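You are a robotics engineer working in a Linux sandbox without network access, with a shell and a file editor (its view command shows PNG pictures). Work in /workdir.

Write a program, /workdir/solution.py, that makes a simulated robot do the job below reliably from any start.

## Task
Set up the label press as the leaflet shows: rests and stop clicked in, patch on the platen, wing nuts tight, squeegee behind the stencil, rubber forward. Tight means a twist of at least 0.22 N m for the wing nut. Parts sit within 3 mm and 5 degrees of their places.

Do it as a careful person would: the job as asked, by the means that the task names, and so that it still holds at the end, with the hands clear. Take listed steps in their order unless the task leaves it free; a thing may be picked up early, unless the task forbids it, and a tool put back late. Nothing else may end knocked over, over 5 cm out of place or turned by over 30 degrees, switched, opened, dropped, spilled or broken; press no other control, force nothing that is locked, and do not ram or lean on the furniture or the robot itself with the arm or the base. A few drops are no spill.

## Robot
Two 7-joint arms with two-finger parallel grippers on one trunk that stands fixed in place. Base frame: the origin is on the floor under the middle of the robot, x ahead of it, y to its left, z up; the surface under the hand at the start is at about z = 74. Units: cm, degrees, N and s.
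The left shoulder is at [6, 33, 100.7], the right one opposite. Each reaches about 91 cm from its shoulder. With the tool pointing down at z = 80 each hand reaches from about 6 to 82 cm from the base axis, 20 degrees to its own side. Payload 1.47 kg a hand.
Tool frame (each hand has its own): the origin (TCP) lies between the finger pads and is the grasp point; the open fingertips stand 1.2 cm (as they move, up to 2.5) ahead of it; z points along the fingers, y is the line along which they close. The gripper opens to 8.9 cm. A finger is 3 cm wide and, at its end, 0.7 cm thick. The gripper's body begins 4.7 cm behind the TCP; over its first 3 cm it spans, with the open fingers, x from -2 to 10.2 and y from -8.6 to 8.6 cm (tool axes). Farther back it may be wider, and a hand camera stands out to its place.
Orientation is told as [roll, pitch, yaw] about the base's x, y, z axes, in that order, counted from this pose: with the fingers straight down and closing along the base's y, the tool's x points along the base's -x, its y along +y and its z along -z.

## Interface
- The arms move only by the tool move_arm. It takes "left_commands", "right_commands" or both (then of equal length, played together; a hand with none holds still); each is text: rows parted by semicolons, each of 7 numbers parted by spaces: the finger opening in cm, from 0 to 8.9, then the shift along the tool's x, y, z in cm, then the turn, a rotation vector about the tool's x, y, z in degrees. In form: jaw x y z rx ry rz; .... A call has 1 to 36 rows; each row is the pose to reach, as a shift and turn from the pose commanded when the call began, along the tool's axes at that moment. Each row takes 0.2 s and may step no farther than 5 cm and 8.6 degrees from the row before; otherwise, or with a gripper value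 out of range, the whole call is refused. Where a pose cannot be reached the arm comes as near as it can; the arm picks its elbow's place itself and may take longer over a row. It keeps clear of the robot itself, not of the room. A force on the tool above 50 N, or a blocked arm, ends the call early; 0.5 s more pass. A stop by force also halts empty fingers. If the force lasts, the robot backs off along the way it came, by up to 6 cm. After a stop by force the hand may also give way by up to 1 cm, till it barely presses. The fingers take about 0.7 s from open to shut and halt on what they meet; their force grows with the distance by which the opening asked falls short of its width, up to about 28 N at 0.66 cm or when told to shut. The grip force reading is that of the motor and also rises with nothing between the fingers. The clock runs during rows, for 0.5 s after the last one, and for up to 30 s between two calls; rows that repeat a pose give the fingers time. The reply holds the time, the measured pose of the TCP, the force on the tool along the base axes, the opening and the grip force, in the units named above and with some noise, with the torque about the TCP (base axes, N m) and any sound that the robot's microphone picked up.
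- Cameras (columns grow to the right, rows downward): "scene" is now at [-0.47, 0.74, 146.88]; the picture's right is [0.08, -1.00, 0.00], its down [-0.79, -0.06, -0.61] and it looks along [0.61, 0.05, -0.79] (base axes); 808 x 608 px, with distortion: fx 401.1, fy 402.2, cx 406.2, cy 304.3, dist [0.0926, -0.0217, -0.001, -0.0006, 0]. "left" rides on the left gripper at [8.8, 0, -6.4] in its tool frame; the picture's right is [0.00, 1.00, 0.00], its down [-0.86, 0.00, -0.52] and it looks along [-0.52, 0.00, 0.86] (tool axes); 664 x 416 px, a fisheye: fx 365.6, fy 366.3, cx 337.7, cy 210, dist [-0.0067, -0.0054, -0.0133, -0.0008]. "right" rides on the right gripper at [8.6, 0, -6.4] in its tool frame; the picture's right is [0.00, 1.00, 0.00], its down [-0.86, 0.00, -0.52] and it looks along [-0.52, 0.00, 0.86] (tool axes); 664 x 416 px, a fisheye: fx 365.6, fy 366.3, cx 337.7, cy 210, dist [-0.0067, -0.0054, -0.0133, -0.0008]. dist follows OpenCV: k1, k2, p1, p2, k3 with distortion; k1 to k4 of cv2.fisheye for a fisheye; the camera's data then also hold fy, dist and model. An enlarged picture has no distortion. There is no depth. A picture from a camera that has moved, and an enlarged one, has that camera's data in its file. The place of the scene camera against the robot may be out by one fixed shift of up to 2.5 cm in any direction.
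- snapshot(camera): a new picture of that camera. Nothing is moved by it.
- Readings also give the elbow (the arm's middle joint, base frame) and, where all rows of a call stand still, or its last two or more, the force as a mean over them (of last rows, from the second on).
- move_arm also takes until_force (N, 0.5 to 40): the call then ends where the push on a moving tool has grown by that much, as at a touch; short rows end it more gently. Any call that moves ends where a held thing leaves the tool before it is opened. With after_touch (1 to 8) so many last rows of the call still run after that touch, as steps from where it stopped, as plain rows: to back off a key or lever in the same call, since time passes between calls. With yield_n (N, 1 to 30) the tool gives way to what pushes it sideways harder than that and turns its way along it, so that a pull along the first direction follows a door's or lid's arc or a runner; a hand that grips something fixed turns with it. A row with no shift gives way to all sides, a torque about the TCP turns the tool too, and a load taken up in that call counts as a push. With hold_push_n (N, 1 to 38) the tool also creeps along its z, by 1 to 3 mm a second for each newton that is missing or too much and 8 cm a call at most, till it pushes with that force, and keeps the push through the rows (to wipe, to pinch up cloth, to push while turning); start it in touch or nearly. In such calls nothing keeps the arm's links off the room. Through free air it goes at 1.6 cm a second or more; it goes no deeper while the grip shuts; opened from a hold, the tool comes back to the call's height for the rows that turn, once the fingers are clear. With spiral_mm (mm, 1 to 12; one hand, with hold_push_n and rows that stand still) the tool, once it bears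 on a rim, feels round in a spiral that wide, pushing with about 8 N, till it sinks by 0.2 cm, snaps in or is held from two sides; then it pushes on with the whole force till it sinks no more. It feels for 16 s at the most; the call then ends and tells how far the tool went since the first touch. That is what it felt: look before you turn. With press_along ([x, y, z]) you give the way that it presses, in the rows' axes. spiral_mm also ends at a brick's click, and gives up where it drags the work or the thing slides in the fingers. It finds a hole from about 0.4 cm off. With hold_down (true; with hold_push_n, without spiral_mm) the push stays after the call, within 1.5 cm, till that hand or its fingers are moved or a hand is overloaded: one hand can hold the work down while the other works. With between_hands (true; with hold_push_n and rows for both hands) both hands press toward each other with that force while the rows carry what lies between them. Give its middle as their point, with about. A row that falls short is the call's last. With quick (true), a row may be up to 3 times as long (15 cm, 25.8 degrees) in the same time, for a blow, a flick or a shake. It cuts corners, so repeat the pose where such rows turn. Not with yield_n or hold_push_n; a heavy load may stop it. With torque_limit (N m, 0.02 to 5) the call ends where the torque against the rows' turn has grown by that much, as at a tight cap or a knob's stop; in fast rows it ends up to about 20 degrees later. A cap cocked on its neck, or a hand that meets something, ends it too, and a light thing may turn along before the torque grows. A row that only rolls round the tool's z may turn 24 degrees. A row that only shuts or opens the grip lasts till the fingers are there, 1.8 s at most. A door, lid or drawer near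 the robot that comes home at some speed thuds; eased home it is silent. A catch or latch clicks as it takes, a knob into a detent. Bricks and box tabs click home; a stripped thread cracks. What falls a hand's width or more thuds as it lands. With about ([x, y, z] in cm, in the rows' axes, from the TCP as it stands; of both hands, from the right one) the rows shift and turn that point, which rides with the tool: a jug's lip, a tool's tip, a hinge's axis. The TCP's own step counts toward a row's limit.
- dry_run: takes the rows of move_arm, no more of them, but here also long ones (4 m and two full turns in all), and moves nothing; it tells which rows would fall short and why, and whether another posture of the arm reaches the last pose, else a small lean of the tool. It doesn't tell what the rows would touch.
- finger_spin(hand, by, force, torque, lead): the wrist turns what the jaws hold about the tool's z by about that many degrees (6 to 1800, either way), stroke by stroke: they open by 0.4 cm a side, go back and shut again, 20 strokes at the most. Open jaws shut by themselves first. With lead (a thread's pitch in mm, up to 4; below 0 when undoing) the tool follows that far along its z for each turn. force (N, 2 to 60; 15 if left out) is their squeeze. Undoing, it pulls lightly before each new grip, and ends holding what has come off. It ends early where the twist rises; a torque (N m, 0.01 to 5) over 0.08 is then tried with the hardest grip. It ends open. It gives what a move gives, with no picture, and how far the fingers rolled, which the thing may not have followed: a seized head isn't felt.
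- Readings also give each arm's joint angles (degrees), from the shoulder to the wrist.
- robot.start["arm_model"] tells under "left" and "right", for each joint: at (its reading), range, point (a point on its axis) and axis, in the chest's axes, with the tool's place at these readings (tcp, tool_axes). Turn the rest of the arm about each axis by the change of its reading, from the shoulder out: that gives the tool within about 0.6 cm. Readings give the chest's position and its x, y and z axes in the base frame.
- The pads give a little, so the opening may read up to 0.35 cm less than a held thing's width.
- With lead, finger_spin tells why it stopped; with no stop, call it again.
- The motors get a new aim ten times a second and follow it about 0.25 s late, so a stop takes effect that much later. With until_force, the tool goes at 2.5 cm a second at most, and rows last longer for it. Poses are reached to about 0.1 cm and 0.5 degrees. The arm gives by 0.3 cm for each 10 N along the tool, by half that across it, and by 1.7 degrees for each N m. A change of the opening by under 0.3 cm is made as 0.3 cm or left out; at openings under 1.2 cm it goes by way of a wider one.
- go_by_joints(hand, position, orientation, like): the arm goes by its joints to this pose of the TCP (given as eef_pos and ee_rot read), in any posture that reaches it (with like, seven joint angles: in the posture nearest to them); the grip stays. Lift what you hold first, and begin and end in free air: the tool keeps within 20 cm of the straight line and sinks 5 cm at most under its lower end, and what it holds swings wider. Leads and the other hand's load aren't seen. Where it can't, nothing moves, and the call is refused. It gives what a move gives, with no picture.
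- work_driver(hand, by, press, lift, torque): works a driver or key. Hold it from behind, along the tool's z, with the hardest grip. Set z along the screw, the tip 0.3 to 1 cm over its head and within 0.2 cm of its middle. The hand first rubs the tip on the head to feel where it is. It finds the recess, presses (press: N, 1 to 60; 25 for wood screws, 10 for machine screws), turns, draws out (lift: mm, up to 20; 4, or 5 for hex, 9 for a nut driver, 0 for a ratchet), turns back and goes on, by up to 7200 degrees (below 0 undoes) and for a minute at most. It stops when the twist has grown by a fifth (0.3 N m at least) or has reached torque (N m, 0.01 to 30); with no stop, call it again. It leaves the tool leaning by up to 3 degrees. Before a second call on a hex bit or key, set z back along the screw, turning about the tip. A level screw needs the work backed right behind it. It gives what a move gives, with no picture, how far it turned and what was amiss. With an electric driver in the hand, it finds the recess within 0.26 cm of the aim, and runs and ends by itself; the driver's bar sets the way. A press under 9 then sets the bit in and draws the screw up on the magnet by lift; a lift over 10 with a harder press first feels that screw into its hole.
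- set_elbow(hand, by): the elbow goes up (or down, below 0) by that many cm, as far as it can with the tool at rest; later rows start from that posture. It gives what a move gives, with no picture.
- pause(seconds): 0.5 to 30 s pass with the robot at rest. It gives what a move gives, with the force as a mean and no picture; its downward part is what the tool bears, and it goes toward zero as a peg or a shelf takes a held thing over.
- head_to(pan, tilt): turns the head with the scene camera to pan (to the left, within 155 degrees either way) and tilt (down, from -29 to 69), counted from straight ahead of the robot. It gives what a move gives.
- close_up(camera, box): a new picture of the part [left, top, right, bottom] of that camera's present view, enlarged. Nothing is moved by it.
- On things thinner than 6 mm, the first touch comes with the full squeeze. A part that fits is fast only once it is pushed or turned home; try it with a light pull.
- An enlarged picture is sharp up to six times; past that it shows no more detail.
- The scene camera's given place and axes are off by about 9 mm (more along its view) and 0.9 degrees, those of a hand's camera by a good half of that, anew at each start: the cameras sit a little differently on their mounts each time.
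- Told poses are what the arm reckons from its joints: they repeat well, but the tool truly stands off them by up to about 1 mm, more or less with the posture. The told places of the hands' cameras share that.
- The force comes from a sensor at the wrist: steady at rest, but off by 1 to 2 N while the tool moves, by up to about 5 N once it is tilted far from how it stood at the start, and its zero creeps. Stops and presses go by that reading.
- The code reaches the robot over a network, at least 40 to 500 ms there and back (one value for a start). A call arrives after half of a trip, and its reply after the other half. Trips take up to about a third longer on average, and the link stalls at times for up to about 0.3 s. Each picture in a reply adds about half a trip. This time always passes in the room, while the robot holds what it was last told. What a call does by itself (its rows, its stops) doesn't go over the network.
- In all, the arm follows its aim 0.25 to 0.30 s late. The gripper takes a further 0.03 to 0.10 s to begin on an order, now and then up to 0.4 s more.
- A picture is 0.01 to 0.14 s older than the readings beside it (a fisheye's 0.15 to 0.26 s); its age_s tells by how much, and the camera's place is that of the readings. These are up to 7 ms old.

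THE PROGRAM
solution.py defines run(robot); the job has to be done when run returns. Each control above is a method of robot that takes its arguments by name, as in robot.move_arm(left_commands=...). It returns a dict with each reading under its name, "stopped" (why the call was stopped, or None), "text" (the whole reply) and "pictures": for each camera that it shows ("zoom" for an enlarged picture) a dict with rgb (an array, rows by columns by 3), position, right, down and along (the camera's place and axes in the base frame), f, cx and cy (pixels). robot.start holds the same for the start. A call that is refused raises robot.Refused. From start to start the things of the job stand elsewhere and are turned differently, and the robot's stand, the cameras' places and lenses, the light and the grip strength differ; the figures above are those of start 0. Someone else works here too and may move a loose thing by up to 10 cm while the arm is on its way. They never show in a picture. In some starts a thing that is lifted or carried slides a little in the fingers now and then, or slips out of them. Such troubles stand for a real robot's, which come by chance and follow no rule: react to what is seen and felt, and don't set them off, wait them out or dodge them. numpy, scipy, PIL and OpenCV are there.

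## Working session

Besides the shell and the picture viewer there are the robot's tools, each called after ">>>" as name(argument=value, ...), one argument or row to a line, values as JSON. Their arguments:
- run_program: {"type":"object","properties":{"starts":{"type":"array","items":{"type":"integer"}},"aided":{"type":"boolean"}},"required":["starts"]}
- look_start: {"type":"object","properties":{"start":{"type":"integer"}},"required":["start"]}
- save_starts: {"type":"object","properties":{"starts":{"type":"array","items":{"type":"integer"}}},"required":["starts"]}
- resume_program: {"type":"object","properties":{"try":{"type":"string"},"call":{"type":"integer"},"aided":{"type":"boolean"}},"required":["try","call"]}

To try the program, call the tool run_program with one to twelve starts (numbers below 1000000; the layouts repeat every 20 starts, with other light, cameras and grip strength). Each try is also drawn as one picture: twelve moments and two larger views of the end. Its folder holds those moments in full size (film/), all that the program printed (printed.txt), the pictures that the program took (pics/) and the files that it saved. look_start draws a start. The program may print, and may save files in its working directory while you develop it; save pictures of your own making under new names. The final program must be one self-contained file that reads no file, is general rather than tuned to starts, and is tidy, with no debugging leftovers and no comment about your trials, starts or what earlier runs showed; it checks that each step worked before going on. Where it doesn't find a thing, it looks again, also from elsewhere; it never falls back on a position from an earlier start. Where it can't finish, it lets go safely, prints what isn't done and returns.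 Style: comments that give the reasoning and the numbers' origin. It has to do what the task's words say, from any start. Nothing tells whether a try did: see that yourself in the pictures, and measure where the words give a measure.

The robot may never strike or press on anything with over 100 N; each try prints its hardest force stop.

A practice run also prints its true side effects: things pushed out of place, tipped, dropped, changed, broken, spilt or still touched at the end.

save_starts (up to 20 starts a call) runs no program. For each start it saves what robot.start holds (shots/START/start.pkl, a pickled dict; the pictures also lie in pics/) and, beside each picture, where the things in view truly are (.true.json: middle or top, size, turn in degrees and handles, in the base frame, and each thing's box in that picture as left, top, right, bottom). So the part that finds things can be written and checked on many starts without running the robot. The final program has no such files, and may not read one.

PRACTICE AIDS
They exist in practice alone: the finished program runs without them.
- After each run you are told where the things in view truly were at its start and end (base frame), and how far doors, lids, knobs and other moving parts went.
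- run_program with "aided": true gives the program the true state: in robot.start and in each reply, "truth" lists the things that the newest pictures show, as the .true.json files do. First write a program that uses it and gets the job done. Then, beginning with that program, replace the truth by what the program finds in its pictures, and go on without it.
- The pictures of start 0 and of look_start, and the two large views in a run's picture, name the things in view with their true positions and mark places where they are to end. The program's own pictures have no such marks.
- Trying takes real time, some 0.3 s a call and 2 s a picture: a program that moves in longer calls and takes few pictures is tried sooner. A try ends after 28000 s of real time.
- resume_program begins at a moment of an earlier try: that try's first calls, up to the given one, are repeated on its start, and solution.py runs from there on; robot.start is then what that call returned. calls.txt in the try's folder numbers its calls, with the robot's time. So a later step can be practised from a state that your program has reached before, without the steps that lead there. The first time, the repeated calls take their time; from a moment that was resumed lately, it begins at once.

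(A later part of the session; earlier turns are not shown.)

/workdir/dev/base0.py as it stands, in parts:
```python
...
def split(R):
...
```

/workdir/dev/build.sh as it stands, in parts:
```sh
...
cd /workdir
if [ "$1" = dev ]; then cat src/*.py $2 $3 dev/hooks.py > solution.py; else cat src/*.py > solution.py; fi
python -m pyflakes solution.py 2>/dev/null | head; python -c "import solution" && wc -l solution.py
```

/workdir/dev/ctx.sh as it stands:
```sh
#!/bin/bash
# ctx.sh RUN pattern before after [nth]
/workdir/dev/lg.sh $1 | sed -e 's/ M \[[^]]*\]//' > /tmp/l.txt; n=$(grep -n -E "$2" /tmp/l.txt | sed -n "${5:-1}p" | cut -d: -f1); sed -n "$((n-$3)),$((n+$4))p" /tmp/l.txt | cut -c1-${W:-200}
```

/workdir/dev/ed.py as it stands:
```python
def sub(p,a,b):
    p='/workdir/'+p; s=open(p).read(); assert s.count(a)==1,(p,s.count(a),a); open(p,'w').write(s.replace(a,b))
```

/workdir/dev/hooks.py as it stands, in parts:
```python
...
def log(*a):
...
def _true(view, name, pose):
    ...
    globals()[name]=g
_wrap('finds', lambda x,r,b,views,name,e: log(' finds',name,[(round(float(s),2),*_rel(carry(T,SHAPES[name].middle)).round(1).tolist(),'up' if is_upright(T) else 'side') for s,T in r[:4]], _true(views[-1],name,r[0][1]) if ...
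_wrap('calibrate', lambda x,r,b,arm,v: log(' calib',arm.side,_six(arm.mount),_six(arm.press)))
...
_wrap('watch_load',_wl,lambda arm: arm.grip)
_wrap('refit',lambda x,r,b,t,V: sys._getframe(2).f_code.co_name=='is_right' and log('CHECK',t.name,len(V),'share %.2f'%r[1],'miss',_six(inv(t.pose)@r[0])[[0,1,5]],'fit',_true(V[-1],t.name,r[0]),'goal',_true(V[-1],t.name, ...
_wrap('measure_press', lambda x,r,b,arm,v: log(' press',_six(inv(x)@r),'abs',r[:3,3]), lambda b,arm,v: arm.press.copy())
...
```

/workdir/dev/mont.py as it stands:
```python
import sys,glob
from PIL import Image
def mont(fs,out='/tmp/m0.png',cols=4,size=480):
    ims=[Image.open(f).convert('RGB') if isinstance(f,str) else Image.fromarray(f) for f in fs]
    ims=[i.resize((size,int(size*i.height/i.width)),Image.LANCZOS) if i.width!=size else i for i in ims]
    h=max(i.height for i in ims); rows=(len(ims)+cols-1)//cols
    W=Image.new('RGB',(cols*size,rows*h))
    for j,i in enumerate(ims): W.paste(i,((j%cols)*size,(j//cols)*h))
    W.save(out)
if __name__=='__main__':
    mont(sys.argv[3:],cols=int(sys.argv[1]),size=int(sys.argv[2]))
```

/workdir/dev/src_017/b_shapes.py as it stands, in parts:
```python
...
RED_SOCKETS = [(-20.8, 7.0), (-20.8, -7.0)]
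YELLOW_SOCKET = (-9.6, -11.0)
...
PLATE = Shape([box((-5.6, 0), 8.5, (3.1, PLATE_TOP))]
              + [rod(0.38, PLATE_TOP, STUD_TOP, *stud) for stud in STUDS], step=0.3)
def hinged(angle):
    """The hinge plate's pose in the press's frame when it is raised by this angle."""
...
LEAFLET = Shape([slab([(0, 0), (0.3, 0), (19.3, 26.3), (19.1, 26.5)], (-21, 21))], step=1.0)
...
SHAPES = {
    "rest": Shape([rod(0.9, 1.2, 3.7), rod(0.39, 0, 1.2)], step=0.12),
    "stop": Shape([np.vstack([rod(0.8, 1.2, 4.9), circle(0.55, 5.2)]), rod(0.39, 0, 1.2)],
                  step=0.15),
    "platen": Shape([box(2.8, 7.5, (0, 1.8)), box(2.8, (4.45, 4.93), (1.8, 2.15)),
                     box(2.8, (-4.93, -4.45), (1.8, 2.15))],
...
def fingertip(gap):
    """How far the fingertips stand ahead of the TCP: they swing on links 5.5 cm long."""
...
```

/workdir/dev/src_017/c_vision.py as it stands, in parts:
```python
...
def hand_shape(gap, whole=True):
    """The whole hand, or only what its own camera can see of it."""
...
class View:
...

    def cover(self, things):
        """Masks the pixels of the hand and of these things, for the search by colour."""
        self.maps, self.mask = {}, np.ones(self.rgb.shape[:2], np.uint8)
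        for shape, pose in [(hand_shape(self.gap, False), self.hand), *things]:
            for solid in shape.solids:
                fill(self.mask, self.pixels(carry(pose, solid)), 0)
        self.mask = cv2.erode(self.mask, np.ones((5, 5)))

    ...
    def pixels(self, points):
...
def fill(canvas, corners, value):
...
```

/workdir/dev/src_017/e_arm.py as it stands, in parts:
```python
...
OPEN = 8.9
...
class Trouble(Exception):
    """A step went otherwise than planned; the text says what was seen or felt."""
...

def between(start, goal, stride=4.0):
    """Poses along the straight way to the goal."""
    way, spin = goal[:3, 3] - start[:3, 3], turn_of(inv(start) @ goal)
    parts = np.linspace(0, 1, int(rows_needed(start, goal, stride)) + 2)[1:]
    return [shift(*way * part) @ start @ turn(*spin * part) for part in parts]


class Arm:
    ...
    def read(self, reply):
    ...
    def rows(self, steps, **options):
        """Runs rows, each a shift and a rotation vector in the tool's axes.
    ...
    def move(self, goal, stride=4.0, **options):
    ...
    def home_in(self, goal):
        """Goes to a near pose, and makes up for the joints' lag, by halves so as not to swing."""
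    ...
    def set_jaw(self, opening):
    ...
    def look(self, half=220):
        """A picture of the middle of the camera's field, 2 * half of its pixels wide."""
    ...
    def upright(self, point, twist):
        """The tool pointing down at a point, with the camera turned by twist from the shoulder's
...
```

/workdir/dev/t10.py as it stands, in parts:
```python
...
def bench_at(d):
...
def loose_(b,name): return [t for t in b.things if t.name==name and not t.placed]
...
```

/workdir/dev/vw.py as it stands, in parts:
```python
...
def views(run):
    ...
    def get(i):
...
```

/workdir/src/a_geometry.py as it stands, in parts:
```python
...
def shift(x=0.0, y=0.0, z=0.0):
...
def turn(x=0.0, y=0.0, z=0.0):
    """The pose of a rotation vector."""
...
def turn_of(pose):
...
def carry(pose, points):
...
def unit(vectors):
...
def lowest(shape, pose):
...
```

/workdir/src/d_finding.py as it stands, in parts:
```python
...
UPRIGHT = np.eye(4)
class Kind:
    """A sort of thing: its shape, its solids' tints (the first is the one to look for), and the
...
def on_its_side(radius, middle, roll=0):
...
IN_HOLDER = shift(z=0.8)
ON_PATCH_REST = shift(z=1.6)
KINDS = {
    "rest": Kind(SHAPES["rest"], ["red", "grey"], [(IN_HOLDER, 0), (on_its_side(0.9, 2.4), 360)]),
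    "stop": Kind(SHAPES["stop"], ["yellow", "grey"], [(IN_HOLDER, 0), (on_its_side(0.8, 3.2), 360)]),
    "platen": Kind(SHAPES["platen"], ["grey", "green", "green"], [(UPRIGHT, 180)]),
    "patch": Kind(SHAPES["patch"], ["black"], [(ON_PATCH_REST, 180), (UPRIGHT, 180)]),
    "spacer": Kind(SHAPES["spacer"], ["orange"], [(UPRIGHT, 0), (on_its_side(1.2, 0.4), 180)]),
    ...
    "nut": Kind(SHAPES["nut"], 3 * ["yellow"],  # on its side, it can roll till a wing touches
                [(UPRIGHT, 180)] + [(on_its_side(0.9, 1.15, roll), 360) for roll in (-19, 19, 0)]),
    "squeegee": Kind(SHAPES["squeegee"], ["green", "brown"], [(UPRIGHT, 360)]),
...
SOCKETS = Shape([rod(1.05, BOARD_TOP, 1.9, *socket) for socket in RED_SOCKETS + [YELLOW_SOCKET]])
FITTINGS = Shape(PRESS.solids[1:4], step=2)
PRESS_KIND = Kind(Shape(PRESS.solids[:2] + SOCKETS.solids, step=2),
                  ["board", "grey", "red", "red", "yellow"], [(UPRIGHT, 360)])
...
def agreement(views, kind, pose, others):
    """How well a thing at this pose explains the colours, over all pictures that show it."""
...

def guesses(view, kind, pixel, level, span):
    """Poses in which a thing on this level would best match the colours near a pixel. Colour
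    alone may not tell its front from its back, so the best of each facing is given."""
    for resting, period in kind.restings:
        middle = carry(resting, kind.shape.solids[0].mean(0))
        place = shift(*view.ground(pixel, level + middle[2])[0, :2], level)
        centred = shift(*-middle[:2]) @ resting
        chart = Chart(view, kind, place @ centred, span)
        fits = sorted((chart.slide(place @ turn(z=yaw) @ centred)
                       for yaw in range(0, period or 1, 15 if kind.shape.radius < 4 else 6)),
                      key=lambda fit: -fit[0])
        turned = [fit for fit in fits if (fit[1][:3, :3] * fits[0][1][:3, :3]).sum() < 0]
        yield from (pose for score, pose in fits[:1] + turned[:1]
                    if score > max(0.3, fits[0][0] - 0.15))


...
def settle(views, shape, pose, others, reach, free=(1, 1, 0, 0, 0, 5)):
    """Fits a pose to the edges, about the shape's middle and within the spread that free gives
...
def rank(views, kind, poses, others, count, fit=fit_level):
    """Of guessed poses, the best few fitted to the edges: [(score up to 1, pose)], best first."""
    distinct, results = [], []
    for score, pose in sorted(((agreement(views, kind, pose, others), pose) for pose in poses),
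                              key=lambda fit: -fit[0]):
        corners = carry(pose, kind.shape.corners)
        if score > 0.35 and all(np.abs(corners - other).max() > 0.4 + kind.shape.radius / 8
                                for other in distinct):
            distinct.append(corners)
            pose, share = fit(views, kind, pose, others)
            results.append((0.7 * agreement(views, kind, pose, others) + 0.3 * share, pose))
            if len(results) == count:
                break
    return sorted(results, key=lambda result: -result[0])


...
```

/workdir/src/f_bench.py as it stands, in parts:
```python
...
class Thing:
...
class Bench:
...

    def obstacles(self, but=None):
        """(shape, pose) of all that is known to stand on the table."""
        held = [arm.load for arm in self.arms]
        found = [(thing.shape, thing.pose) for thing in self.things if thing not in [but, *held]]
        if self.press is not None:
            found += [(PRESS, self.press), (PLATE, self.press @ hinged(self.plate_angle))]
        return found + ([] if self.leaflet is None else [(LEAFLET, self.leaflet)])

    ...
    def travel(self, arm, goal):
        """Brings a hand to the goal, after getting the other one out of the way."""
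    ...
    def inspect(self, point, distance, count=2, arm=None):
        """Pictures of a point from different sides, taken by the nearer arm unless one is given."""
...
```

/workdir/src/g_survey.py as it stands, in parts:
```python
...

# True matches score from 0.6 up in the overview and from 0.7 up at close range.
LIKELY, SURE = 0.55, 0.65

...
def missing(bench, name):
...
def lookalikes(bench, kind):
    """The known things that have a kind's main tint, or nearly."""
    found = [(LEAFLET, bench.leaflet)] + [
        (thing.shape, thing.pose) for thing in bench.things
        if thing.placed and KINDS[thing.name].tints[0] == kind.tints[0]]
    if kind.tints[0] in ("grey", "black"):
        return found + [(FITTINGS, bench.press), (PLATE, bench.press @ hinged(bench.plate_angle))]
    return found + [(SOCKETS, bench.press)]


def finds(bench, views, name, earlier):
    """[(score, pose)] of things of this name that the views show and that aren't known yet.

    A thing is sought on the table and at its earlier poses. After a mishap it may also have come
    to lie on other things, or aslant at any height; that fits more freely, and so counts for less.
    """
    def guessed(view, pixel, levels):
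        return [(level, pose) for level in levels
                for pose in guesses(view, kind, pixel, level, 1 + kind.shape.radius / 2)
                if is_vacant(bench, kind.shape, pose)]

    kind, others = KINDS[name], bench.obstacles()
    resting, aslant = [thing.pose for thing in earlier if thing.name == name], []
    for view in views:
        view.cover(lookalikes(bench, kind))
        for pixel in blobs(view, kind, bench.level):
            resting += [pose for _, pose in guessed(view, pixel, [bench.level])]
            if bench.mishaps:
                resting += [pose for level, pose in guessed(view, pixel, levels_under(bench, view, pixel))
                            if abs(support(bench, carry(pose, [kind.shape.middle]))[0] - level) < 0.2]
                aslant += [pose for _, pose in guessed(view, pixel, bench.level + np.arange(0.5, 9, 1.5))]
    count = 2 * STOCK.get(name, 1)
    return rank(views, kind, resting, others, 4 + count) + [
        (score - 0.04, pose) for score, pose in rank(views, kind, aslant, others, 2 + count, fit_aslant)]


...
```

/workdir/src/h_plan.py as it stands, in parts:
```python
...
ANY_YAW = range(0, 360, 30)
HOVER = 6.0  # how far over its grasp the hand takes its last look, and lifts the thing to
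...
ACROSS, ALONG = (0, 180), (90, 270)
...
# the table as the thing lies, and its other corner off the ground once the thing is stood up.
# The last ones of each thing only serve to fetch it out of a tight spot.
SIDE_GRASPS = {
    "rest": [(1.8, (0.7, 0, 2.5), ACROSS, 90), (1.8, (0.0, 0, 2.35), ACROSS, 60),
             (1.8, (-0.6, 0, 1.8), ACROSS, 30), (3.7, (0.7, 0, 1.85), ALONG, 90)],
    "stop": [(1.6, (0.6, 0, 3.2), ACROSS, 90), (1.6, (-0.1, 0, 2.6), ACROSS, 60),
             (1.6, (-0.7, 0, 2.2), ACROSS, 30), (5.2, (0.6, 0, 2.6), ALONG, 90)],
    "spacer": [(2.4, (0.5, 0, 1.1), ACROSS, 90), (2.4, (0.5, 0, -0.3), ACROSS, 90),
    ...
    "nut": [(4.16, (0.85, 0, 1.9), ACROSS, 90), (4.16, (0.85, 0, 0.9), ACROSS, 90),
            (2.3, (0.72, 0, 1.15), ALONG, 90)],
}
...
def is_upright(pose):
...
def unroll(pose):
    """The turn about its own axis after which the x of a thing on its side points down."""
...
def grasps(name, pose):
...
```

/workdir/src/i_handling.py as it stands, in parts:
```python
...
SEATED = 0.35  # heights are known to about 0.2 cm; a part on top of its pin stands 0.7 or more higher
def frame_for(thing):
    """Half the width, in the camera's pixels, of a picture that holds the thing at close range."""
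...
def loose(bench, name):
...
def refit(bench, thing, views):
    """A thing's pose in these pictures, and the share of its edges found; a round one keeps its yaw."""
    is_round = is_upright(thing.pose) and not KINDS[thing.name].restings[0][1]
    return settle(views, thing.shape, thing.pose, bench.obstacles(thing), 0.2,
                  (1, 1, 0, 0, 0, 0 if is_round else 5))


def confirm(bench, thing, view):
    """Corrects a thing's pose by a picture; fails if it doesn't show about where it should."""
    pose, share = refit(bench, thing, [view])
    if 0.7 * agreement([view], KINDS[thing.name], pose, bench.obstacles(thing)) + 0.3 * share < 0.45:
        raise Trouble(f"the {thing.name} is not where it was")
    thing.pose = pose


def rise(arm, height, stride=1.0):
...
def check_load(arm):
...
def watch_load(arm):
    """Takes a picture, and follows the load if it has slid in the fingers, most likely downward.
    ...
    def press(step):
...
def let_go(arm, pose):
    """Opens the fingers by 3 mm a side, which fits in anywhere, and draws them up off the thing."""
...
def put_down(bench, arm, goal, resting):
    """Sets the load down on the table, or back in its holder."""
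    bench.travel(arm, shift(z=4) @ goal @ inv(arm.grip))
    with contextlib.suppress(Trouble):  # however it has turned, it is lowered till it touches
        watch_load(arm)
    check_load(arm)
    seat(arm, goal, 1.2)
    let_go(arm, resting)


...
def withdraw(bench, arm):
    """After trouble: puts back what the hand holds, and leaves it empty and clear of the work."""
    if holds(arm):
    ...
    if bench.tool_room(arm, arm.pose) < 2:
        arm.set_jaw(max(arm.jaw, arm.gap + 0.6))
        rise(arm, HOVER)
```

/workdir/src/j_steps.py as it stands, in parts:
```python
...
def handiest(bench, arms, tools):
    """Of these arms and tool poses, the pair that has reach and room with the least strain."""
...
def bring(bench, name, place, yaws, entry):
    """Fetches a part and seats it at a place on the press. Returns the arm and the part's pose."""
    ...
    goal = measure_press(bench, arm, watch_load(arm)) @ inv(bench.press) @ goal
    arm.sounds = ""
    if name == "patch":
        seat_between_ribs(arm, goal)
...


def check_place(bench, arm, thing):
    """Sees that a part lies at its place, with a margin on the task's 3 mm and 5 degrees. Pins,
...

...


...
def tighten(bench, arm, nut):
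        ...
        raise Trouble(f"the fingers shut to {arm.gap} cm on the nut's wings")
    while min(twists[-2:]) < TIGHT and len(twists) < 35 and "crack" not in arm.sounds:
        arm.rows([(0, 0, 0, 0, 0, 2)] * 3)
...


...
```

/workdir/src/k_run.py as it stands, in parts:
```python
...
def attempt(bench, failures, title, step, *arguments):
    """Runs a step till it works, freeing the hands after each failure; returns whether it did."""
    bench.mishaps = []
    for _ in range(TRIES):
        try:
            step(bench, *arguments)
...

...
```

```bash
cd /workdir; dev/lg.sh 019_start311 | cut -c1-200 | head -40; for r in runs/017*; do echo $r; cat $r/printed.txt | cut -c1-200; done
```

```text
 #215 355s r 2 jaw [8.800] [-9.5 -11. 11.31] [0.1 0.1 -153.5] F [0.3 -0.3 -0.3] M [0.04 0.05 0] gap 8.84
 #216 355s r 1 jaw [8.800] [-9.53 -11.01 11.29] [0.1 0 -153.5] F [0.3 -0.2 -0.1] M [0.03 0.04 0.01] gap 8.84
 #217 357s r 2 jaw [0] [-9.53 -11.01 11.29] [0.1 0 -153.5] F [0.4 -0.1 -0.1] M [0.01 0.06 0] gap 0
 #218 358s r 2 jaw [0] [-9.54 -11.07 9.36] [0.1 0 -153.5] F [0.1 -0.4 -0.1] M [0.07 0.03 0.01] gap 0
 #219 361s r 11 jaw [0] {uf: 4} [-9.48 -11.04 8.32] [0.1 0 -153.5] F [0.4 -0.2 0.2] M [0.04 0.06 0] gap 0 STOP row 10 touch
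 #220 363s r 10 jaw [0] {push: 8 yield_n: 1} [-9.49 -11.03 8.31] [0.1 0.4 -153.5] F [0 -0.4 5.9] M [0.01 0.03 0] gap 0
 #221 366s r 10 jaw [0] {push: 14 yield_n: 1} [-9.46 -11.01 8.29] [0.1 0 -153.5] F [0.3 -0.7 13.5] M [0.02 0.11 0] gap 0
 #222 368s r 10 jaw [0] {push: 20 yield_n: 1} [-9.43 -11.02 8.28] [0.1 0 -153.4] F [-0.5 -0.7 21.1] M [0.01 0.15 0.01] gap 0
 #223 371s r 10 jaw [0] {push: 26 yield_n: 1} [-9.49 -11.06 8.2] [-0.1 -0.1 -153.4] F [-1.1 -1.1 27.5] M [0.05 0.09 0.01] gap 0 {heard: snap}
 #224 373s r 7 jaw [0] [-10.1 -11.35 12.47] [-0.2 -1.5 -153.5] F [0.3 -0.2 -0.3] M [0.03 0.06 0] gap 0
 #225 374s r 2 jaw [8.900] [-10.1 -11.35 12.45] [-0.2 -1.5 -153.5] F [0.2 -0.3 -0.3] M [0.05 0.04 0] gap 8.87
 #226 379s r 20 jaw [8.900] [-10.14 -11.15 10.82] [2.9 -5.3 -31.1] F [0.2 -0.1 -0.2] M [0.02 0.04 0.01] gap 8.87
 #227 381s r 5 jaw [8.900] [-10.22 -11.09 10.54] [0 -8.1 1.7] F [0.6 -0.5 0.3] M [0.08 0.09 0.01] gap 8.87
 #228 382s go_b r 1 jaw [] [-10.21 -11.14 10.56] [0.2 -8.1 1.6] F [0.1 -0.3 -0.1] M [0.04 0.03 0.01] gap 8.87
 #229 383s r 1 jaw [8.900] [-10.24 -11.01 10.55] [-0.4 -8.1 1.7] F [0.2 -0.4 -0.1] M [0.06 0.04 0.01] gap 8.87
 #231 picture r
 #232 388s r 16 jaw [8.900] [-9.57 -12.32 10.42] [-0.2 7.6 -88.3] F [0.1 0 -0.2] M [0.02 0.01 0.01] gap 8.87
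 #233 389s r 1 jaw [8.900] [-9.57 -12.31 10.41] [-0.2 7.6 -88.1] F [0.2 -0.2 -0.1] M [0.03 0.04 0.01] gap 8.87
 #235 picture r
[{name: yellow side stop centre: [50.0 -11.0 77.2] size: [1.6 1.6 5.2] yaw: -55.0 tilt: 0 foot_top_z: [74.6 79.8]} {name: stop holder centre: [58.7 -25.4 75.0] size: [15.0 4.0 2.0] yaw: -89.0 tilt: 0 
[{name: yellow side stop centre: [50.0 -11.0 77.2] size: [1.6 1.6 5.2] yaw: -55.0 tilt: 0 foot_top_z: [74.6 79.8]} {name: stop holder centre: [58.7 -25.4 75.0] size: [15.0 4.0 2.0] yaw: -89.0 tilt: 0 
cpu 1 MB 134
runs/017_start200
put a spacer on the left stud: the right hand did not get to [65. 15. 87.]: stopped in row 15 (right hand): the held thing left the tool; the commanded pose is now the measured one
put a spacer on the left stud: a spacer is not to be seen
put a spacer on the left stud: a spacer is not to be seen
put a spacer on the left stud: a spacer is not to be seen
put a spacer on the left stud: a spacer is not to be seen
Not done: put a spacer on the left stud; put the screen on the studs; put the clamp bar on the studs; tighten a wing nut on the right stud; tighten a wing nut on the left stud; lay the squeegee behind
runs/017_start201
put the platen on its pins: the platen is not where it was
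The press is set up.
runs/017_start203
The press is set up.
runs/017_start205
lay the patch on the platen: the patch doesn't show at its place
The press is set up.
runs/017_start207
put the screen on the studs: the screen did not come up
put the clamp bar on the studs: the right hand did not get to [24. 34. 83.]: None
put the clamp bar on the studs: the right hand did not get to [24. 34. 83.]: None
put the clamp bar on the studs: the right hand did not get to [24. 34. 83.]: None
put the clamp bar on the studs: the right hand did not get to [24. 34. 83.]: None
put the clamp bar on the studs: the right hand did not get to [24. 34. 83.]: None
Not done: put the clamp bar on the studs; tighten a wing nut on the right stud; tighten a wing nut on the left stud; lay the squeegee behind the stencil; take the hands clear
runs/017_start210
tighten a wing nut on the right stud: the fingers shut to 3.87 cm where the nut was
tighten a wing nut on the left stud: the fingers shut to 3.2 cm where the nut was
tighten a wing nut on the left stud: the fingers shut to 3.41 cm where the nut was
tighten a wing nut on the left stud: the fingers shut to 3.24 cm where the nut was
tighten a wing nut on the left stud: the fingers shut to 3.28 cm where the nut was
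tighten a wing nut on the left stud: the fingers shut to 3.41 cm where the nut was
Not done: tighten a wing nut on the left stud; lay the squeegee behind the stencil; take the hands clear
runs/017_start212
click in the stop: the right hand did not get to [ 45. -16.  83.]: stopped in row 1 (right hand): the held thing left the tool; the commanded pose is now the measured one
The press is set up.
runs/017_start213
The press is set up.
runs/017_start214
The press is set up.
runs/017_start217
The press is set up.
```

```bash
cd /workdir; W=190 dev/ctx.sh 018_start317 'no clear way' 42 3
```

```text
 #955 1681s r 11 jaw [8.900] [-36.72 -41.88 25.96] [0.2 0.2 -47.3] F [-0.2 0.3 -0.2] gap 8.83 {stops so far: 1}
 #956 1682s r 1 jaw [8.900] [-36.65 -41.84 25.99] [0.1 0.2 -47.2] F [0.3 0.2 -0.1] gap 8.83 {stops so far: 1}
 #957 1685s l 14 jaw [8.900] [-24.61 6.06 32.16] [-0.2 -0.1 11.6] F [1.1 0.6 0.4] gap 8.83 {stops so far: 1}
 #958 1687s go_b l 1 jaw [] [-24.58 6.07 32.17] [-0.4 -0.3 11.6] F [0.8 0.8 -0.1] gap 8.83 {stops so far: 1}
 #959 1687s l 1 jaw [8.900] [-24.63 6.09 32.05] [0.2 0.1 11.6] F [0.7 0.5 0.2] gap 8.83 {stops so far: 1}
 #961 picture l
 #962 1691s l 9 jaw [8.900] [-24.62 32.1 32.03] [0.3 0 13.3] F [0.9 0.5 0.3] gap 8.83 {stops so far: 1}
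 #963 1692s go_b l 1 jaw [] [-24.59 32.07 31.98] [0.3 0.1 13.3] F [0.7 0.7 -0.2] gap 8.83 {stops so far: 1}
 #964 1693s l 1 jaw [8.900] [-24.6 32.08 32.11] [0.3 0 13.3] F [0.9 0.6 0.2] gap 8.83 {stops so far: 1}
 #966 picture l
 #967 1697s l 6 jaw [8.900] [-6.72 28.13 32.24] [-0.2 -0.2 9.5] F [0.8 0.8 -0.1] gap 8.83 {stops so far: 1}
 #968 1698s l 1 jaw [8.900] [-6.53 27.96 31.98] [0.3 -0.1 9.5] F [0.4 0.7 0.3] gap 8.83 {stops so far: 1}
 #970 picture l
 finds nut [(0.65 -31.1 22.3 0.9 side) (0.65 -31.3 22.3 0.9 side) (0.61 -31.1 22.4 0.9 side) (0.58 -31.1 22.4 0.9 side)] vs truth [0.06 -0.12 0.11] tilt 122
PICK nut left cost 0 width 4.16 [-31.13 22.25 0.93]
 #971 1707s l 11 jaw [8.900] [-31.52 21.64 8.41] [0.3 -0.3 50.3] F [0.9 0.3 0.7] gap 8.83 {stops so far: 1}
 #972 1709s l 1 jaw [8.900] [-31.52 21.64 8.33] [0.3 -0.3 50.3] F [0.8 0.5 0.3] gap 8.83 {stops so far: 1}
 #974 picture l
 confirm nut [0. -0.19 0.06 -1.76 0. 0.] vs truth [-0.09 -0.07 0.11] tilt 122 score 0.68
 #975 1712s l 2 jaw [5.600] [-31.56 21.69 8.34] [0.2 -0.1 50.3] F [0.8 0.3 0] gap 5.57 {stops so far: 1}
 #976 1713s l 4 jaw [5.600] [-31.73 21.75 5.34] [0.4 0 52.1] F [0.8 0.4 0.2] gap 5.57 {stops so far: 1}
 #977 1714s l 1 jaw [5.600] [-31.74 21.73 5.37] [0.4 0 52.0] F [0.8 0.5 0.2] gap 5.57 {stops so far: 1}
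 #978 1714s l 1 jaw [5.600] [-31.76 21.74 5.45] [0 -0.3 52.5] F [0.7 0.4 0.1] gap 5.57 {stops so far: 1}
 #979 1717s l 10 jaw [5.600] {uf: 4} [-31.75 21.71 2.42] [0 -0.3 52.5] F [0.8 0.3 0] gap 5.57 {stops so far: 1}
 #980 1718s l 6 jaw [5.600] {uf: 3} [-31.73 21.67 2.22] [-0.1 -0.3 52.5] F [0.9 0.4 1.5] gap 5.57 STOP row 4 touch{stops so far: 1}
 #981 1719s l 2 jaw [5.600] [-31.77 21.67 2.5] [0 -0.3 52.5] F [0.6 0.4 0.1] gap 5.57 {stops so far: 1}
 #982 1722s l 2 jaw [3.360] [-31.75 21.66 2.52] [-0.2 -0.1 52.5] F [0.6 0.1 -0.2] gap 4.16 {stops so far: 1}
 #984 picture l
 #985 1724s l 5 jaw [3.360] [-31.66 21.71 4.01] [-0.3 -0.1 52.5] F [0.6 0.3 -0.3] gap 4.16 {stops so far: 1}
 #986 1726s l 5 jaw [3.360] [-31.76 21.71 8.52] [-0.2 -0.1 52.5] F [0.9 0.3 -0.1] gap 4.16 {stops so far: 1}
 inhand (0.56 -0.24 0.02 0.11)
 #987 1731s l 20 jaw [3.360] [-27.42 2.59 17.69] [-22.8 49.5 111.7] F [0.5 0.2 0.1] gap 4.16 {stops so far: 1}
 #988 1732s l 3 jaw [3.360] [-30.47 0.48 19.95] [1.2 63.0 135.9] F [0.5 0.3 -0.1] gap 4.16 {stops so far: 1}
 #989 1733s go_b l 1 jaw [] [-30.49 0.51 19.96] [1.1 63.0 135.8] F [0.3 0.3 -0.1] gap 4.16 {stops so far: 1}
 #990 1735s l 4 jaw [3.360] [-30.32 0.31 6.9] [0.1 62.9 134.9] F [0.5 0.7 0] gap 4.16 {stops so far: 1}
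 #992 picture l
 watch nut fits [0.83 0.83 0.82 0.64 0.6] first (-0.04 -0.03 -0.05) APPLIED [-0.27 0.03 -0.06 -0.21 21.03 -0.31] vs truth [0.14 -0. -0.08] tilt 59
 #993 1739s l 4 jaw [3.360] [-30.76 0.7 4.27] [-0.5 84.0 134.6] F [0.2 0.5 -0.2] gap 4.16 {stops so far: 1}
 #994 1743s l 15 jaw [3.360] {uf: 4} [-30.78 0.71 2.59] [-0.5 84.0 134.7] F [0.7 0.3 2.3] gap 4.16 {left hand out of reach approached as far as the arm can: "row 15 (row 15: the arm would me
 lower left 0.03
 #995 1744s l 2 jaw [4.760] [-30.78 0.71 2.59] [-0.5 84.0 134.7] F [0.3 0.1 0.2] gap 4.76 {stops so far: 1}
 #996 1746s l 6 jaw [4.760] [-30.78 0.7 8.54] [-0.4 84.0 134.8] F [0.3 0.6 0] gap 4.76 {stops so far: 1}
TROUBLE the left hand has no clear way to [28. 42. 100.]
TROUBLE the left hand has no clear way to [28. 42. 100.]
TROUBLE the left hand has no clear way to [28. 42. 100.]
TROUBLE the left hand has no clear way to [28. 42. 100.]
```

```bash
cd /workdir; cp -r src dev/src_018; cat > /tmp/p1.py <<'EOF'
import sys; sys.path.insert(0,'/workdir/dev')
from ed import sub
# masks
sub('src/c_vision.py','''    def cover(self, things):
        """Masks the pixels of the hand and of these things, for the search by colour."""
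        self.maps, self.mask = {}, np.ones(self.rgb.shape[:2], np.uint8)
        for shape, pose in [(hand_shape(self.gap, False), self.hand), *things]:
            for solid in shape.solids:
                fill(self.mask, self.pixels(carry(pose, solid)), 0)
''','''    def cover(self, things, lids=()):
        """Masks, for the search by colour, the hand, and these things where no lid is over them."""
        self.maps, self.mask = {}, np.ones(self.rgb.shape[:2], np.uint8)
        for value, group in ((0, things), (1, lids), (0, [(hand_shape(self.gap, False), self.hand)])):
            for shape, pose in group:
                for solid in shape.solids:
                    fill(self.mask, self.pixels(carry(pose, solid)), value)
''')
sub('src/g_survey.py','''    """The known things that have a kind's main tint, or nearly."""
    found = [(LEAFLET, bench.leaflet)] + [
        (thing.shape, thing.pose) for thing in bench.things
        if thing.placed and KINDS[thing.name].tints[0] == kind.tints[0]]
    if kind.tints[0] in ("grey", "black"):
        return found + [(FITTINGS, bench.press), (PLATE, bench.press @ hinged(bench.plate_angle))]
    return found + [(SOCKETS, bench.press)]
''','''    """The known things that have a kind's main tint, or nearly; and what lies over them."""
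    found = [(LEAFLET, bench.leaflet)] + [(thing.shape, thing.pose) for thing in bench.things
                                          if KINDS.get(thing.name, PRESS_KIND).tints[0] == kind.tints[0]]
    if kind.tints[0] not in ("grey", "black"):
        return found + [(SOCKETS, bench.press)], []
    return (found + [(FITTINGS, bench.press), (PLATE, bench.press @ hinged(bench.plate_angle))],
            [(thing.shape, thing.pose) for thing in bench.things if thing.name == "screen" and thing.placed])
''')
sub('src/g_survey.py','view.cover(lookalikes(bench, kind))','view.cover(*lookalikes(bench, kind))')
# restings
sub('src/d_finding.py','''    "rest": Kind(SHAPES["rest"], ["red", "grey"], [(IN_HOLDER, 0), (on_its_side(0.9, 2.4), 360)]),''',
'''    "rest": Kind(SHAPES["rest"], ["red", "grey"],
                 [(IN_HOLDER, 0), (ON_ITS_HEAD, 0), (on_its_side(0.9, 2.4), 360)]),''')
sub('src/d_finding.py','''ON_PATCH_REST = shift(z=1.6)
''','''ON_PATCH_REST = shift(z=1.6)
ON_ITS_HEAD = shift(z=3.7) @ turn(y=179)
ON_ITS_WINGS = shift(z=1.4) @ turn(y=122)  # on the face of its hull between the wings' tops and its rim
''')
sub('src/d_finding.py','''                [(UPRIGHT, 180)] + [(on_its_side(0.9, 1.15, roll), 360) for roll in (-19, 19, 0)]),''',
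'''                [(UPRIGHT, 180), (ON_ITS_WINGS, 360)]
                + [(on_its_side(0.9, 1.15, roll), 360) for roll in (-19, 19, 0)]),''')
sub('src/h_plan.py','''             (1.8, (-0.6, 0, 1.8), ACROSS, 30), (3.7, (0.7, 0, 1.85), ALONG, 90)],''',
'''             (1.8, (-0.6, 0, 1.8), ACROSS, 30), (3.7, (0.7, 0, 1.85), ALONG, 90),
             (1.8, (-0.35, 0, 2.45), ACROSS, 135)],''')
sub('src/h_plan.py','''            (2.3, (0.72, 0, 1.15), ALONG, 90)],''','''            (2.3, (0.72, 0, 1.15), ALONG, 90), (4.16, (-0.05, 0, 2.55), ACROSS, 122)],''')
sub('src/h_plan.py','''# The last ones of each thing only serve to fetch it out of a tight spot.''',
'''# The later ones of each thing only serve to fetch it out of a tight spot, or, with a slant over
# 90 degrees, to lay it on its side when it has landed head down.''')
EOF
python /tmp/p1.py; python - <<'EOF'
import sys; sys.path.insert(0,'/workdir/dev')
from lab import *
# check the head-down grasps against the table
for name,rest,idx in (('rest',ON_ITS_HEAD,4),('nut',ON_ITS_WINGS,3)):
    sh=SHAPES[name]; print(name,'lowest',lowest(sh,rest))
    G=grasps(name,rest)
    for g in G:
        ly=KINDS[name].restings[-1][0]@inv(unroll(rest))
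        print(g.width,[round(min(lowest(hand_shape(round(w,1)),T@g.pose) for w in (g.width,g.width+1.4)),2) for T in (rest,ly)], (rest@g.pose)[2,2].round(2),(ly@g.pose)[2,2].round(2))
EOF
```

```text
rest lowest -0.015143637872202742
1.8 [np.float64(-4.42), np.float64(0.2)] -0.02 -1.0
1.8 [np.float64(-9.65), np.float64(0.2)] -0.02 -1.0
1.8 [np.float64(-16.58), np.float64(0.23)] 0.48 -0.87
1.8 [np.float64(-16.97), np.float64(0.23)] 0.48 -0.87
1.8 [np.float64(-25.51), np.float64(0.23)] 0.86 -0.5
1.8 [np.float64(-25.74), np.float64(-3.58)] 0.86 -0.5
3.7 [np.float64(-5.79), np.float64(0.2)] -0.02 -1.0
3.7 [np.float64(-5.79), np.float64(0.2)] -0.02 -1.0
1.8 [np.float64(0.27), np.float64(-0.23)] -0.72 -0.71
1.8 [np.float64(0.02), np.float64(0.25)] -0.72 -0.71
nut lowest -0.005384888890784811
4.16 [np.float64(-1.04), np.float64(0.05)] -0.85 -1.0
4.16 [np.float64(-1.04), np.float64(0.05)] -0.85 -1.0
4.16 [np.float64(-0.51), np.float64(0.05)] -0.85 -1.0
4.16 [np.float64(-0.51), np.float64(0.05)] -0.85 -1.0
2.3 [np.float64(-1.11), np.float64(0.18)] -0.85 -1.0
2.3 [np.float64(-1.11), np.float64(0.18)] -0.85 -1.0
4.16 [np.float64(0.1), np.float64(0.23)] -1.0 -0.85
4.16 [np.float64(0.1), np.float64(0.23)] -1.0 -0.85
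```

```bash
cd /workdir; python - <<'EOF'
import sys; sys.path.insert(0,'/workdir/dev')
from lab import *
name,rest='rest',ON_ITS_HEAD
for tips,sl in (((-0.35,0,2.45),140),((-0.4,0,2.55),140),((-0.45,0,2.6),140),((-0.5,0,2.65),143)):
    SIDE_GRASPS['rest'][-1]=(1.8,tips,ACROSS,sl)
    for g in grasps(name,rest)[-2:]:
        ly=KINDS[name].restings[-1][0]@inv(unroll(rest))
        print(tips,sl,[round(min(lowest(hand_shape(round(w,1)),T@g.pose) for w in (g.width,g.width+1.4)),2) for T in (rest,ly)], (rest@g.pose)[2,2].round(2),(ly@g.pose)[2,2].round(2))
EOF
```

```text
(-0.35, 0, 2.45) 140 [np.float64(0.38), np.float64(-1.46)] -0.78 -0.64
(-0.35, 0, 2.45) 140 [np.float64(0.38), np.float64(0.15)] -0.78 -0.64
(-0.4, 0, 2.55) 140 [np.float64(0.28), np.float64(-1.41)] -0.78 -0.64
(-0.4, 0, 2.55) 140 [np.float64(0.28), np.float64(0.2)] -0.78 -0.64
(-0.45, 0, 2.6) 140 [np.float64(0.23), np.float64(-1.36)] -0.78 -0.64
(-0.45, 0, 2.6) 140 [np.float64(0.23), np.float64(0.25)] -0.78 -0.64
(-0.5, 0, 2.65) 143 [np.float64(0.25), np.float64(-2.03)] -0.81 -0.6
(-0.5, 0, 2.65) 143 [np.float64(0.25), np.float64(0.25)] -0.81 -0.6
```

```bash
cd /workdir; python - <<'EOF'
import sys; sys.path.insert(0,'/workdir/dev')
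from ed import sub
sub('src/h_plan.py','(1.8, (-0.35, 0, 2.45), ACROSS, 135)','(1.8, (-0.45, 0, 2.6), ACROSS, 140)')
EOF
cat > dev/t11.py <<'EOF'
"""agreement at check_place for true placements, and at the empty press"""
from t10 import *
import re,collections
from multiprocessing import Pool
def one(run):
    out=[]; V,get=views(run); L=open(f'/workdir/runs/{run}/log.txt').read().split('\n'); idx={v['n']:i for i,v in enumerate(V)}; last=None
    for l in L:
        m=re.match(r'\s*#(\d+) picture',l)
        if m: last=int(m.group(1))
        m=re.match(r'CHECK (\w+) 1 share ([\d.]+)',l)
        if m:
            name=m.group(1); w=get(idx[last]); b=bench_at(w.d)
            t=min(loose_(b,name),key=lambda t:norm(t.middle-w.hand[:3,3]))
            pose,share=settle([w],t.shape,t.pose,b.obstacles(t),.2,(1,1,0,0,0,5)); a=agreement([w],KINDS[name],pose,b.obstacles(t))
            out.append((name,'pos',round(a,2),round(share,2)))
    W=[get(i) for i in range(10,14)]; b=bench_at(V[15]); b.plate_angle=70
    for name,place in (('rest',(*RED_SOCKETS[0],.7)),('rest',(*RED_SOCKETS[1],.7)),('stop',(*YELLOW_SOCKET,.7)),('platen',(-15.1,0,1.8))):
        for ws in (W[:3],W[:1],W[1:2]):
            T=b.press@shift(*place); pose,share=settle(ws,SHAPES[name],T,b.obstacles(),.2,(1,1,0,0,0,5)); out.append((name,'neg%d'%len(ws),round(agreement(ws,KINDS[name],pose,b.obstacles()),2),round(share,2)))
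    return out
if __name__=='__main__':
    runs=[r.split('/')[-1] for r in sorted(glob.glob('/workdir/runs/017*'))]
    D=collections.defaultdict(list)
    for o in Pool(4).map(one,runs):
        for n,k,a,s in o: D[n,k].append((float(a),float(s)))
    for k in sorted(D): x=np.array(D[k]); print(k,len(x),'agree',np.percentile(x[:,0],[0,10,50,100]),'share',np.percentile(x[:,1],[0,10,50,100]))
EOF
cd dev; nproc; time python t11.py
```

```text
2
('bar', 'pos') 8 agree [0.73 0.74 0.79 0.8 ] share [0.85 0.86 0.88 0.9 ]
('patch', 'pos') 11 agree [0.88 0.89 0.9  0.93] share [0.73 0.74 0.82 0.87]
('platen', 'neg1') 20 agree [0.01 0.01 0.01 0.01] share [0.15 0.19 0.23 0.28]
('platen', 'neg3') 10 agree [0.01 0.01 0.01 0.01] share [0.17 0.17 0.18 0.23]
('platen', 'pos') 10 agree [0.75 0.76 0.78 0.81] share [0.73 0.76 0.79 0.84]
('rest', 'neg1') 40 agree [-0.03  0.04  0.26  0.5 ] share [0.22 0.3  0.45 0.78]
('rest', 'neg3') 20 agree [0.05 0.09 0.2  0.31] share [0.26 0.27 0.38 0.5 ]
('rest', 'pos') 20 agree [0.71 0.76 0.81 0.86] share [0.68 0.69 0.76 0.81]
('screen', 'pos') 9 agree [0.65 0.65 0.67 0.72] share [0.69 0.73 0.78 0.82]
('spacer', 'pos') 19 agree [0.51 0.52 0.56 0.61] share [0.76 0.78 0.81 0.86]
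('squeegee', 'pos') 7 agree [0.81 0.82 0.83 0.84] share [0.76 0.76 0.77 0.78]
('stop', 'neg1') 20 agree [-0.08 -0.02  0.09  0.26] share [0.17 0.21 0.28 0.39]
('stop', 'neg3') 10 agree [-0.02  0.03  0.09  0.19] share [0.19 0.19 0.21 0.3 ]
('stop', 'pos') 10 agree [0.75 0.76 0.77 0.85] share [0.71 0.72 0.78 0.8 ]
real	0m17.564s
user	0m31.043s
sys	0m1.862s
```

```bash
cd /workdir; cat > /tmp/p2.py <<'EOF'
import sys; sys.path.insert(0,'/workdir/dev')
from ed import sub
s=open('/workdir/src/j_steps.py').read()
a=s.index('def check_place('); b=s.index('# -----',a)
s=s[:a]+'''def shows_in_place(bench, part, views):
    """Whether a part shows at its pose, with a margin on the task's 3 mm and 5 degrees. Pins,
    studs and ribs leave less play than that, so where they hold it only a gross miss is believed."""
    pose, score = refit(bench, part, views)
    miss = inv(part.pose) @ pose
    allowed = {"patch": (0.22, 0.45), "squeegee": 0.21}.get(part.name, 0.45)
    return score > PRESENT and norm(miss[:2, 3] / allowed) < 1 and norm(turn_of(miss)) < 3


def fallen_into_place(bench, part):
    """Whether the part, lost near its place or not to be seen elsewhere, lies just there."""
    lost = sorted(loose(bench, part.name), key=lambda thing: norm(thing.middle - part.middle))
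    lost = [thing for thing in lost[:1] if norm(thing.middle - part.middle) < 8]
    if not lost and not missing(bench, part.name):
        return False
    views, known = bench.inspect(part.middle, 21 + part.shape.radius, 3), bench.things
    bench.things = [thing for thing in known if thing not in lost]
    if shows_in_place(bench, part, views):
        return True
    bench.things = known
    return False


def lay(bench, name, place, yaws, entry):
    """Puts a part at its place. It is entered exactly there, so that the millimetre by which the
    two arms disagree doesn't narrow the room that is reckoned for the later parts."""
    part = Thing(name, bench.press @ shift(*place))
    if not (bench.mishaps and fallen_into_place(bench, part)):
        arm, goal = bring(bench, name, place, yaws, entry)
        laid = arm.load
        let_go(arm, goal)
        arm.set_jaw(OPEN)
        if not (shows_in_place(bench, laid, [arm.look(frame_for(laid))]) or shows_in_place(
                bench, laid, bench.inspect(laid.middle, 21 + laid.shape.radius, 3, arm))):
            raise Trouble(f"the {name} doesn't show at its place")
        bench.things.remove(laid)
    part.placed = True
    bench.things.append(part)
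    return part


def press_home(bench, arm):
    """Pushes harder by steps till it snaps. The arm bends sideways under load, which would jam the
    peg, so the tool gives way. A held push ends at 38 N; 0.45 cm more make the 45 N it may take."""
    for push in (8, 14, 20, 26, 32, 38):
        if bench.heard("snap") or arm.rows([np.zeros(6)] * 10, hold_push_n=push, yield_n=1):
            break
    else:
        if not bench.heard("snap"):
            arm.rows([(0, 0, depth, 0, 0, 0) for depth in (0.15, 0.3, 0.45, 0.45)])
    arm.rows([np.zeros(6)] * 10, hold_push_n=1, yield_n=1)


def click_in(bench, name, socket):
    """A peg drops in to 1 mm short of home; shut fingers then press on its top."""
    peg = lay(bench, name, (*socket, 0.7), ANY_YAW, 1.1)
    arm = bench.errand[0]
    top = carry(arm.press, (*socket, 0.7 + peg.shape.corners[:, 2].max() + fingertip(0)))
    arm, tool = handiest(bench, [arm], [arm.upright(top, twist) for twist in range(30, 331, 30)])
    peg.placed = False
    bench.travel(arm, shift(z=3) @ tool)
    arm.set_jaw(0)
    arm.home_in(shift(z=1) @ tool)
    touched = arm.move(shift(z=-0.5) @ tool, 0.15, until_force=4)
    if touched and abs(arm.pose[2, 3] - tool[2, 3]) < SEATED:
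        press_home(bench, arm)
        peg.placed = bench.heard("snap")
    rise(arm, HOVER)
    if not peg.placed:
        raise Trouble(f"the {name} did not click in")


'''+s[b:]
open('/workdir/src/j_steps.py','w').write(s)
sub('src/j_steps.py','''    arm.sounds = ""
    if name == "patch":''','''    bench.listen()
    if name == "patch":''')
sub('src/j_steps.py','''and "crack" not in arm.sounds:''','''and not bench.heard("crack"):''')
sub('src/k_run.py','''    bench.mishaps = []
''','''    bench.mishaps = []
    bench.listen()
''')
sub('src/f_bench.py','''    def obstacles(self, but=None):''','''    def listen(self):
        for arm in self.arms:
            arm.sounds = ""

    def heard(self, sound):
        """Whether the microphone has picked this up since listening began."""
        return any(sound in arm.sounds for arm in self.arms)

    def obstacles(self, but=None):''')
sub('src/i_handling.py','''    """A thing's pose in these pictures, and the share of its edges found; a round one keeps its yaw."""
    is_round = is_upright(thing.pose) and not KINDS[thing.name].restings[0][1]
    return settle(views, thing.shape, thing.pose, bench.obstacles(thing), 0.2,
                  (1, 1, 0, 0, 0, 0 if is_round else 5))
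''','''    """A thing's pose in these pictures, and its score there; a round one keeps its yaw."""
    kind, others = KINDS[thing.name], bench.obstacles(thing)
    is_round = is_upright(thing.pose) and not kind.restings[0][1]
    pose, share = settle(views, thing.shape, thing.pose, others, 0.2, (1, 1, 0, 0, 0, 0 if is_round else 5))
    return pose, score_of(views, kind, pose, others, share)
''')
sub('src/i_handling.py','''    pose, share = refit(bench, thing, [view])
    if 0.7 * agreement([view], KINDS[thing.name], pose, bench.obstacles(thing)) + 0.3 * share < 0.45:
''','''    pose, score = refit(bench, thing, [view])
    if score < PRESENT:
''')
sub('src/d_finding.py','''def guesses(view''','''def score_of(views, kind, pose, others, share):
    """Up to 1: how sure a find is, by its colours and by the share of its edges that were found."""
    return 0.7 * agreement(views, kind, pose, others) + 0.3 * share


def guesses(view''')
sub('src/d_finding.py','''results.append((0.7 * agreement(views, kind, pose, others) + 0.3 * share, pose))''','''results.append((score_of(views, kind, pose, others, share), pose))''')
sub('src/g_survey.py','''# True matches score from 0.6 up in the overview and from 0.7 up at close range.
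LIKELY, SURE = 0.55, 0.65''','''# True matches score from 0.6 up in the overview and from 0.7 up at close range; a place that is
# only checked scores under 0.4 when it is empty.
PRESENT, LIKELY, SURE = 0.45, 0.55, 0.65''')
sub('src/i_handling.py','''    with contextlib.suppress(Trouble):  # however it has turned, it is lowered till it touches
        watch_load(arm)
    check_load(arm)
''','''    grip = arm.grip
    with contextlib.suppress(Trouble):  # however it has turned, it is lowered till it touches
        watch_load(arm)
    check_load(arm)
    if slant_of(goal @ inv(arm.grip)) > 70:  # to right it, the wrist would come down on the table
        arm.grip = grip
''')
sub('src/i_handling.py','''        arm.set_jaw(max(arm.jaw, arm.gap + 0.6))
        rise(arm, HOVER)''','''        arm.set_jaw(max(arm.jaw, arm.gap + 0.6))
        rise(arm, HOVER)
    if slant_of(arm.pose) > 45:  # the wrist may be too cramped for any other way than up and upright
        axis = unit(np.cross(arm.pose[:3, 2], (0, 0, -1)))
        point = shift(*arm.pose[:3, 3])
        arm.move(shift(z=12) @ point @ turn(*axis * slant_of(arm.pose)) @ inv(point) @ arm.pose)''')
sub('src/e_arm.py','''def between(start''','''def slant_of(tool):
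    """The angle of the fingers from straight down."""
    return np.degrees(np.arccos(np.clip(-tool[2, 2], -1, 1)))


def between(start''')
sub('dev/hooks.py',"f_code.co_name=='is_right' and log('CHECK',t.name,len(V),'share %.2f'%r[1]","f_code.co_name=='shows_in_place' and log('CHECK',t.name,len(V),'score %.2f'%r[1]")
sub('dev/hooks.py',"for s,T in r[:4]], _true(views[-1],name,r[0][1]) if r","for s,T in sorted(r,key=lambda f:-f[0])[:4]], _true(views[-1],name,max(r,key=lambda f:f[0])[1]) if r")
EOF
python /tmp/p2.py; dev/build.sh dev; cd dev; for a in "018_start300 bar 458,462,467" "018_start310 rest 134,139,144" "018_start311 stop 234,238,242"; do echo $a; python t10.py $a 1; done; cat t7.py
```

```text
1969 solution.py
018_start300 bar 458,462,467
10.8 s
  0.77 [65.53  9.96 80.66] tilt 0 roll 0 err [ 0.03 -0.04  0.06] true tilt 0 [80.1, 81.1]
  0.77 [65.54  9.96 80.67] tilt 0 roll -0 err [ 0.04 -0.04  0.07] true tilt 0 [80.1, 81.1]
  0.73 [65.53  9.96 80.61] tilt 0 roll 0 err [ 0.03 -0.04  0.01] true tilt 0 [80.1, 81.1]
  0.73 [65.53  9.96 80.61] tilt 0 roll -0 err [ 0.03 -0.04  0.01] true tilt 0 [80.1, 81.1]
  0.73 [65.53  9.96 80.62] tilt 0 roll 0 err [ 0.03 -0.04  0.02] true tilt 0 [80.1, 81.1]
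018_start310 rest 134,139,144
5.1 s
  0.50 [33.73 21.82 76.57] tilt 3 roll -3 err [-0.07 -0.18 -0.03] true tilt 0 [74.7, 78.4]
  0.50 [33.76 21.89 76.72] tilt 0 roll 0 err [-0.04 -0.11  0.12] true tilt 0 [74.7, 78.4]
018_start311 stop 234,238,242
4.5 s
  0.56 [ 50.08 -10.92  77.49] tilt 0 roll 0 err [ 0.08 -0.02  0.19] true tilt 0 [74.7, 79.9]
  0.53 [ 49.99 -10.93  77.45] tilt 3 roll 2 err [-0.01 -0.03  0.15] true tilt 0 [74.7, 79.9]
from t4 import *
class FakeRobot:
    start=pickle.load(open('/workdir/shots/0/start.pkl','rb'))
for run in (['009_start17']+RUNS)[int(sys.argv[1]):int(sys.argv[2])]:
    V,things,arms,leaf=ready(run); t=time.time(); b=Bench(FakeRobot); b.arms=list(arms.values())
    for a in b.arms: a.mount=np.eye(4); a.load=None; a.gap=8.9
    S=[v for v in V if v.tag=='survey']; C=[v for v in V if v.tag=='press']
    for a in b.arms: a.table_tones=table_tones([v for v in S if v.arm is a],74)
    b.press=find_press(S,74); b.leaflet=find_leaflet(S,b.press); T=[time.time()-t]
    for a in b.arms: calibrate(b,a,[v for v in S+C if v.arm is a])
    b.level=np.mean([a.press[2,3] for a in b.arms]); b.leaflet=find_leaflet(S,b.press); T+=[time.time()-t]
    measure_plate(b,C); T+=[time.time()-t]
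    F={}; G=sys.modules['lab'].__dict__; f0=G['finds']
    def ff(b,v,n,e): F[n]=f0(b,v,n,e); return F[n]
    G['finds']=ff
    enter_finds(b,S,[*STOCK,'holder']); T+=[time.time()-t]
    G['finds']=f0
    print({n:[(round(float(s),2),)+((round(float(err(n,T,things)[0]),1),int(err(n,T,things)[1])) if err(n,T,things)[0]>.4 or err(n,T,things)[1]>8 else ()) for s,T in l if s>.45] for n,l in F.items()}) if len(sys.argv)>3 else 0
    E=[(th.name,*err(th.name,th.pose,things)) for th in b.things]
    print(run,b.press[:3,3],round(b.plate_angle,1),np.array(T),'missing',[n for n in [*STOCK,'holder'] if missing(b,n)],'bad',[(n,round(float(d),1),int(a)) for n,d,a in E if d>.4 or a>5],flush=True)
    if len(sys.argv)>4:
        n=sys.argv[4]; mont([draw(v,[(SHAPES[n],T,[]) for s,T in F[n][:3]]) for v in S],cols=3,size=520)
import resource; print("MB",resource.getrusage(0).ru_maxrss//1024)
```

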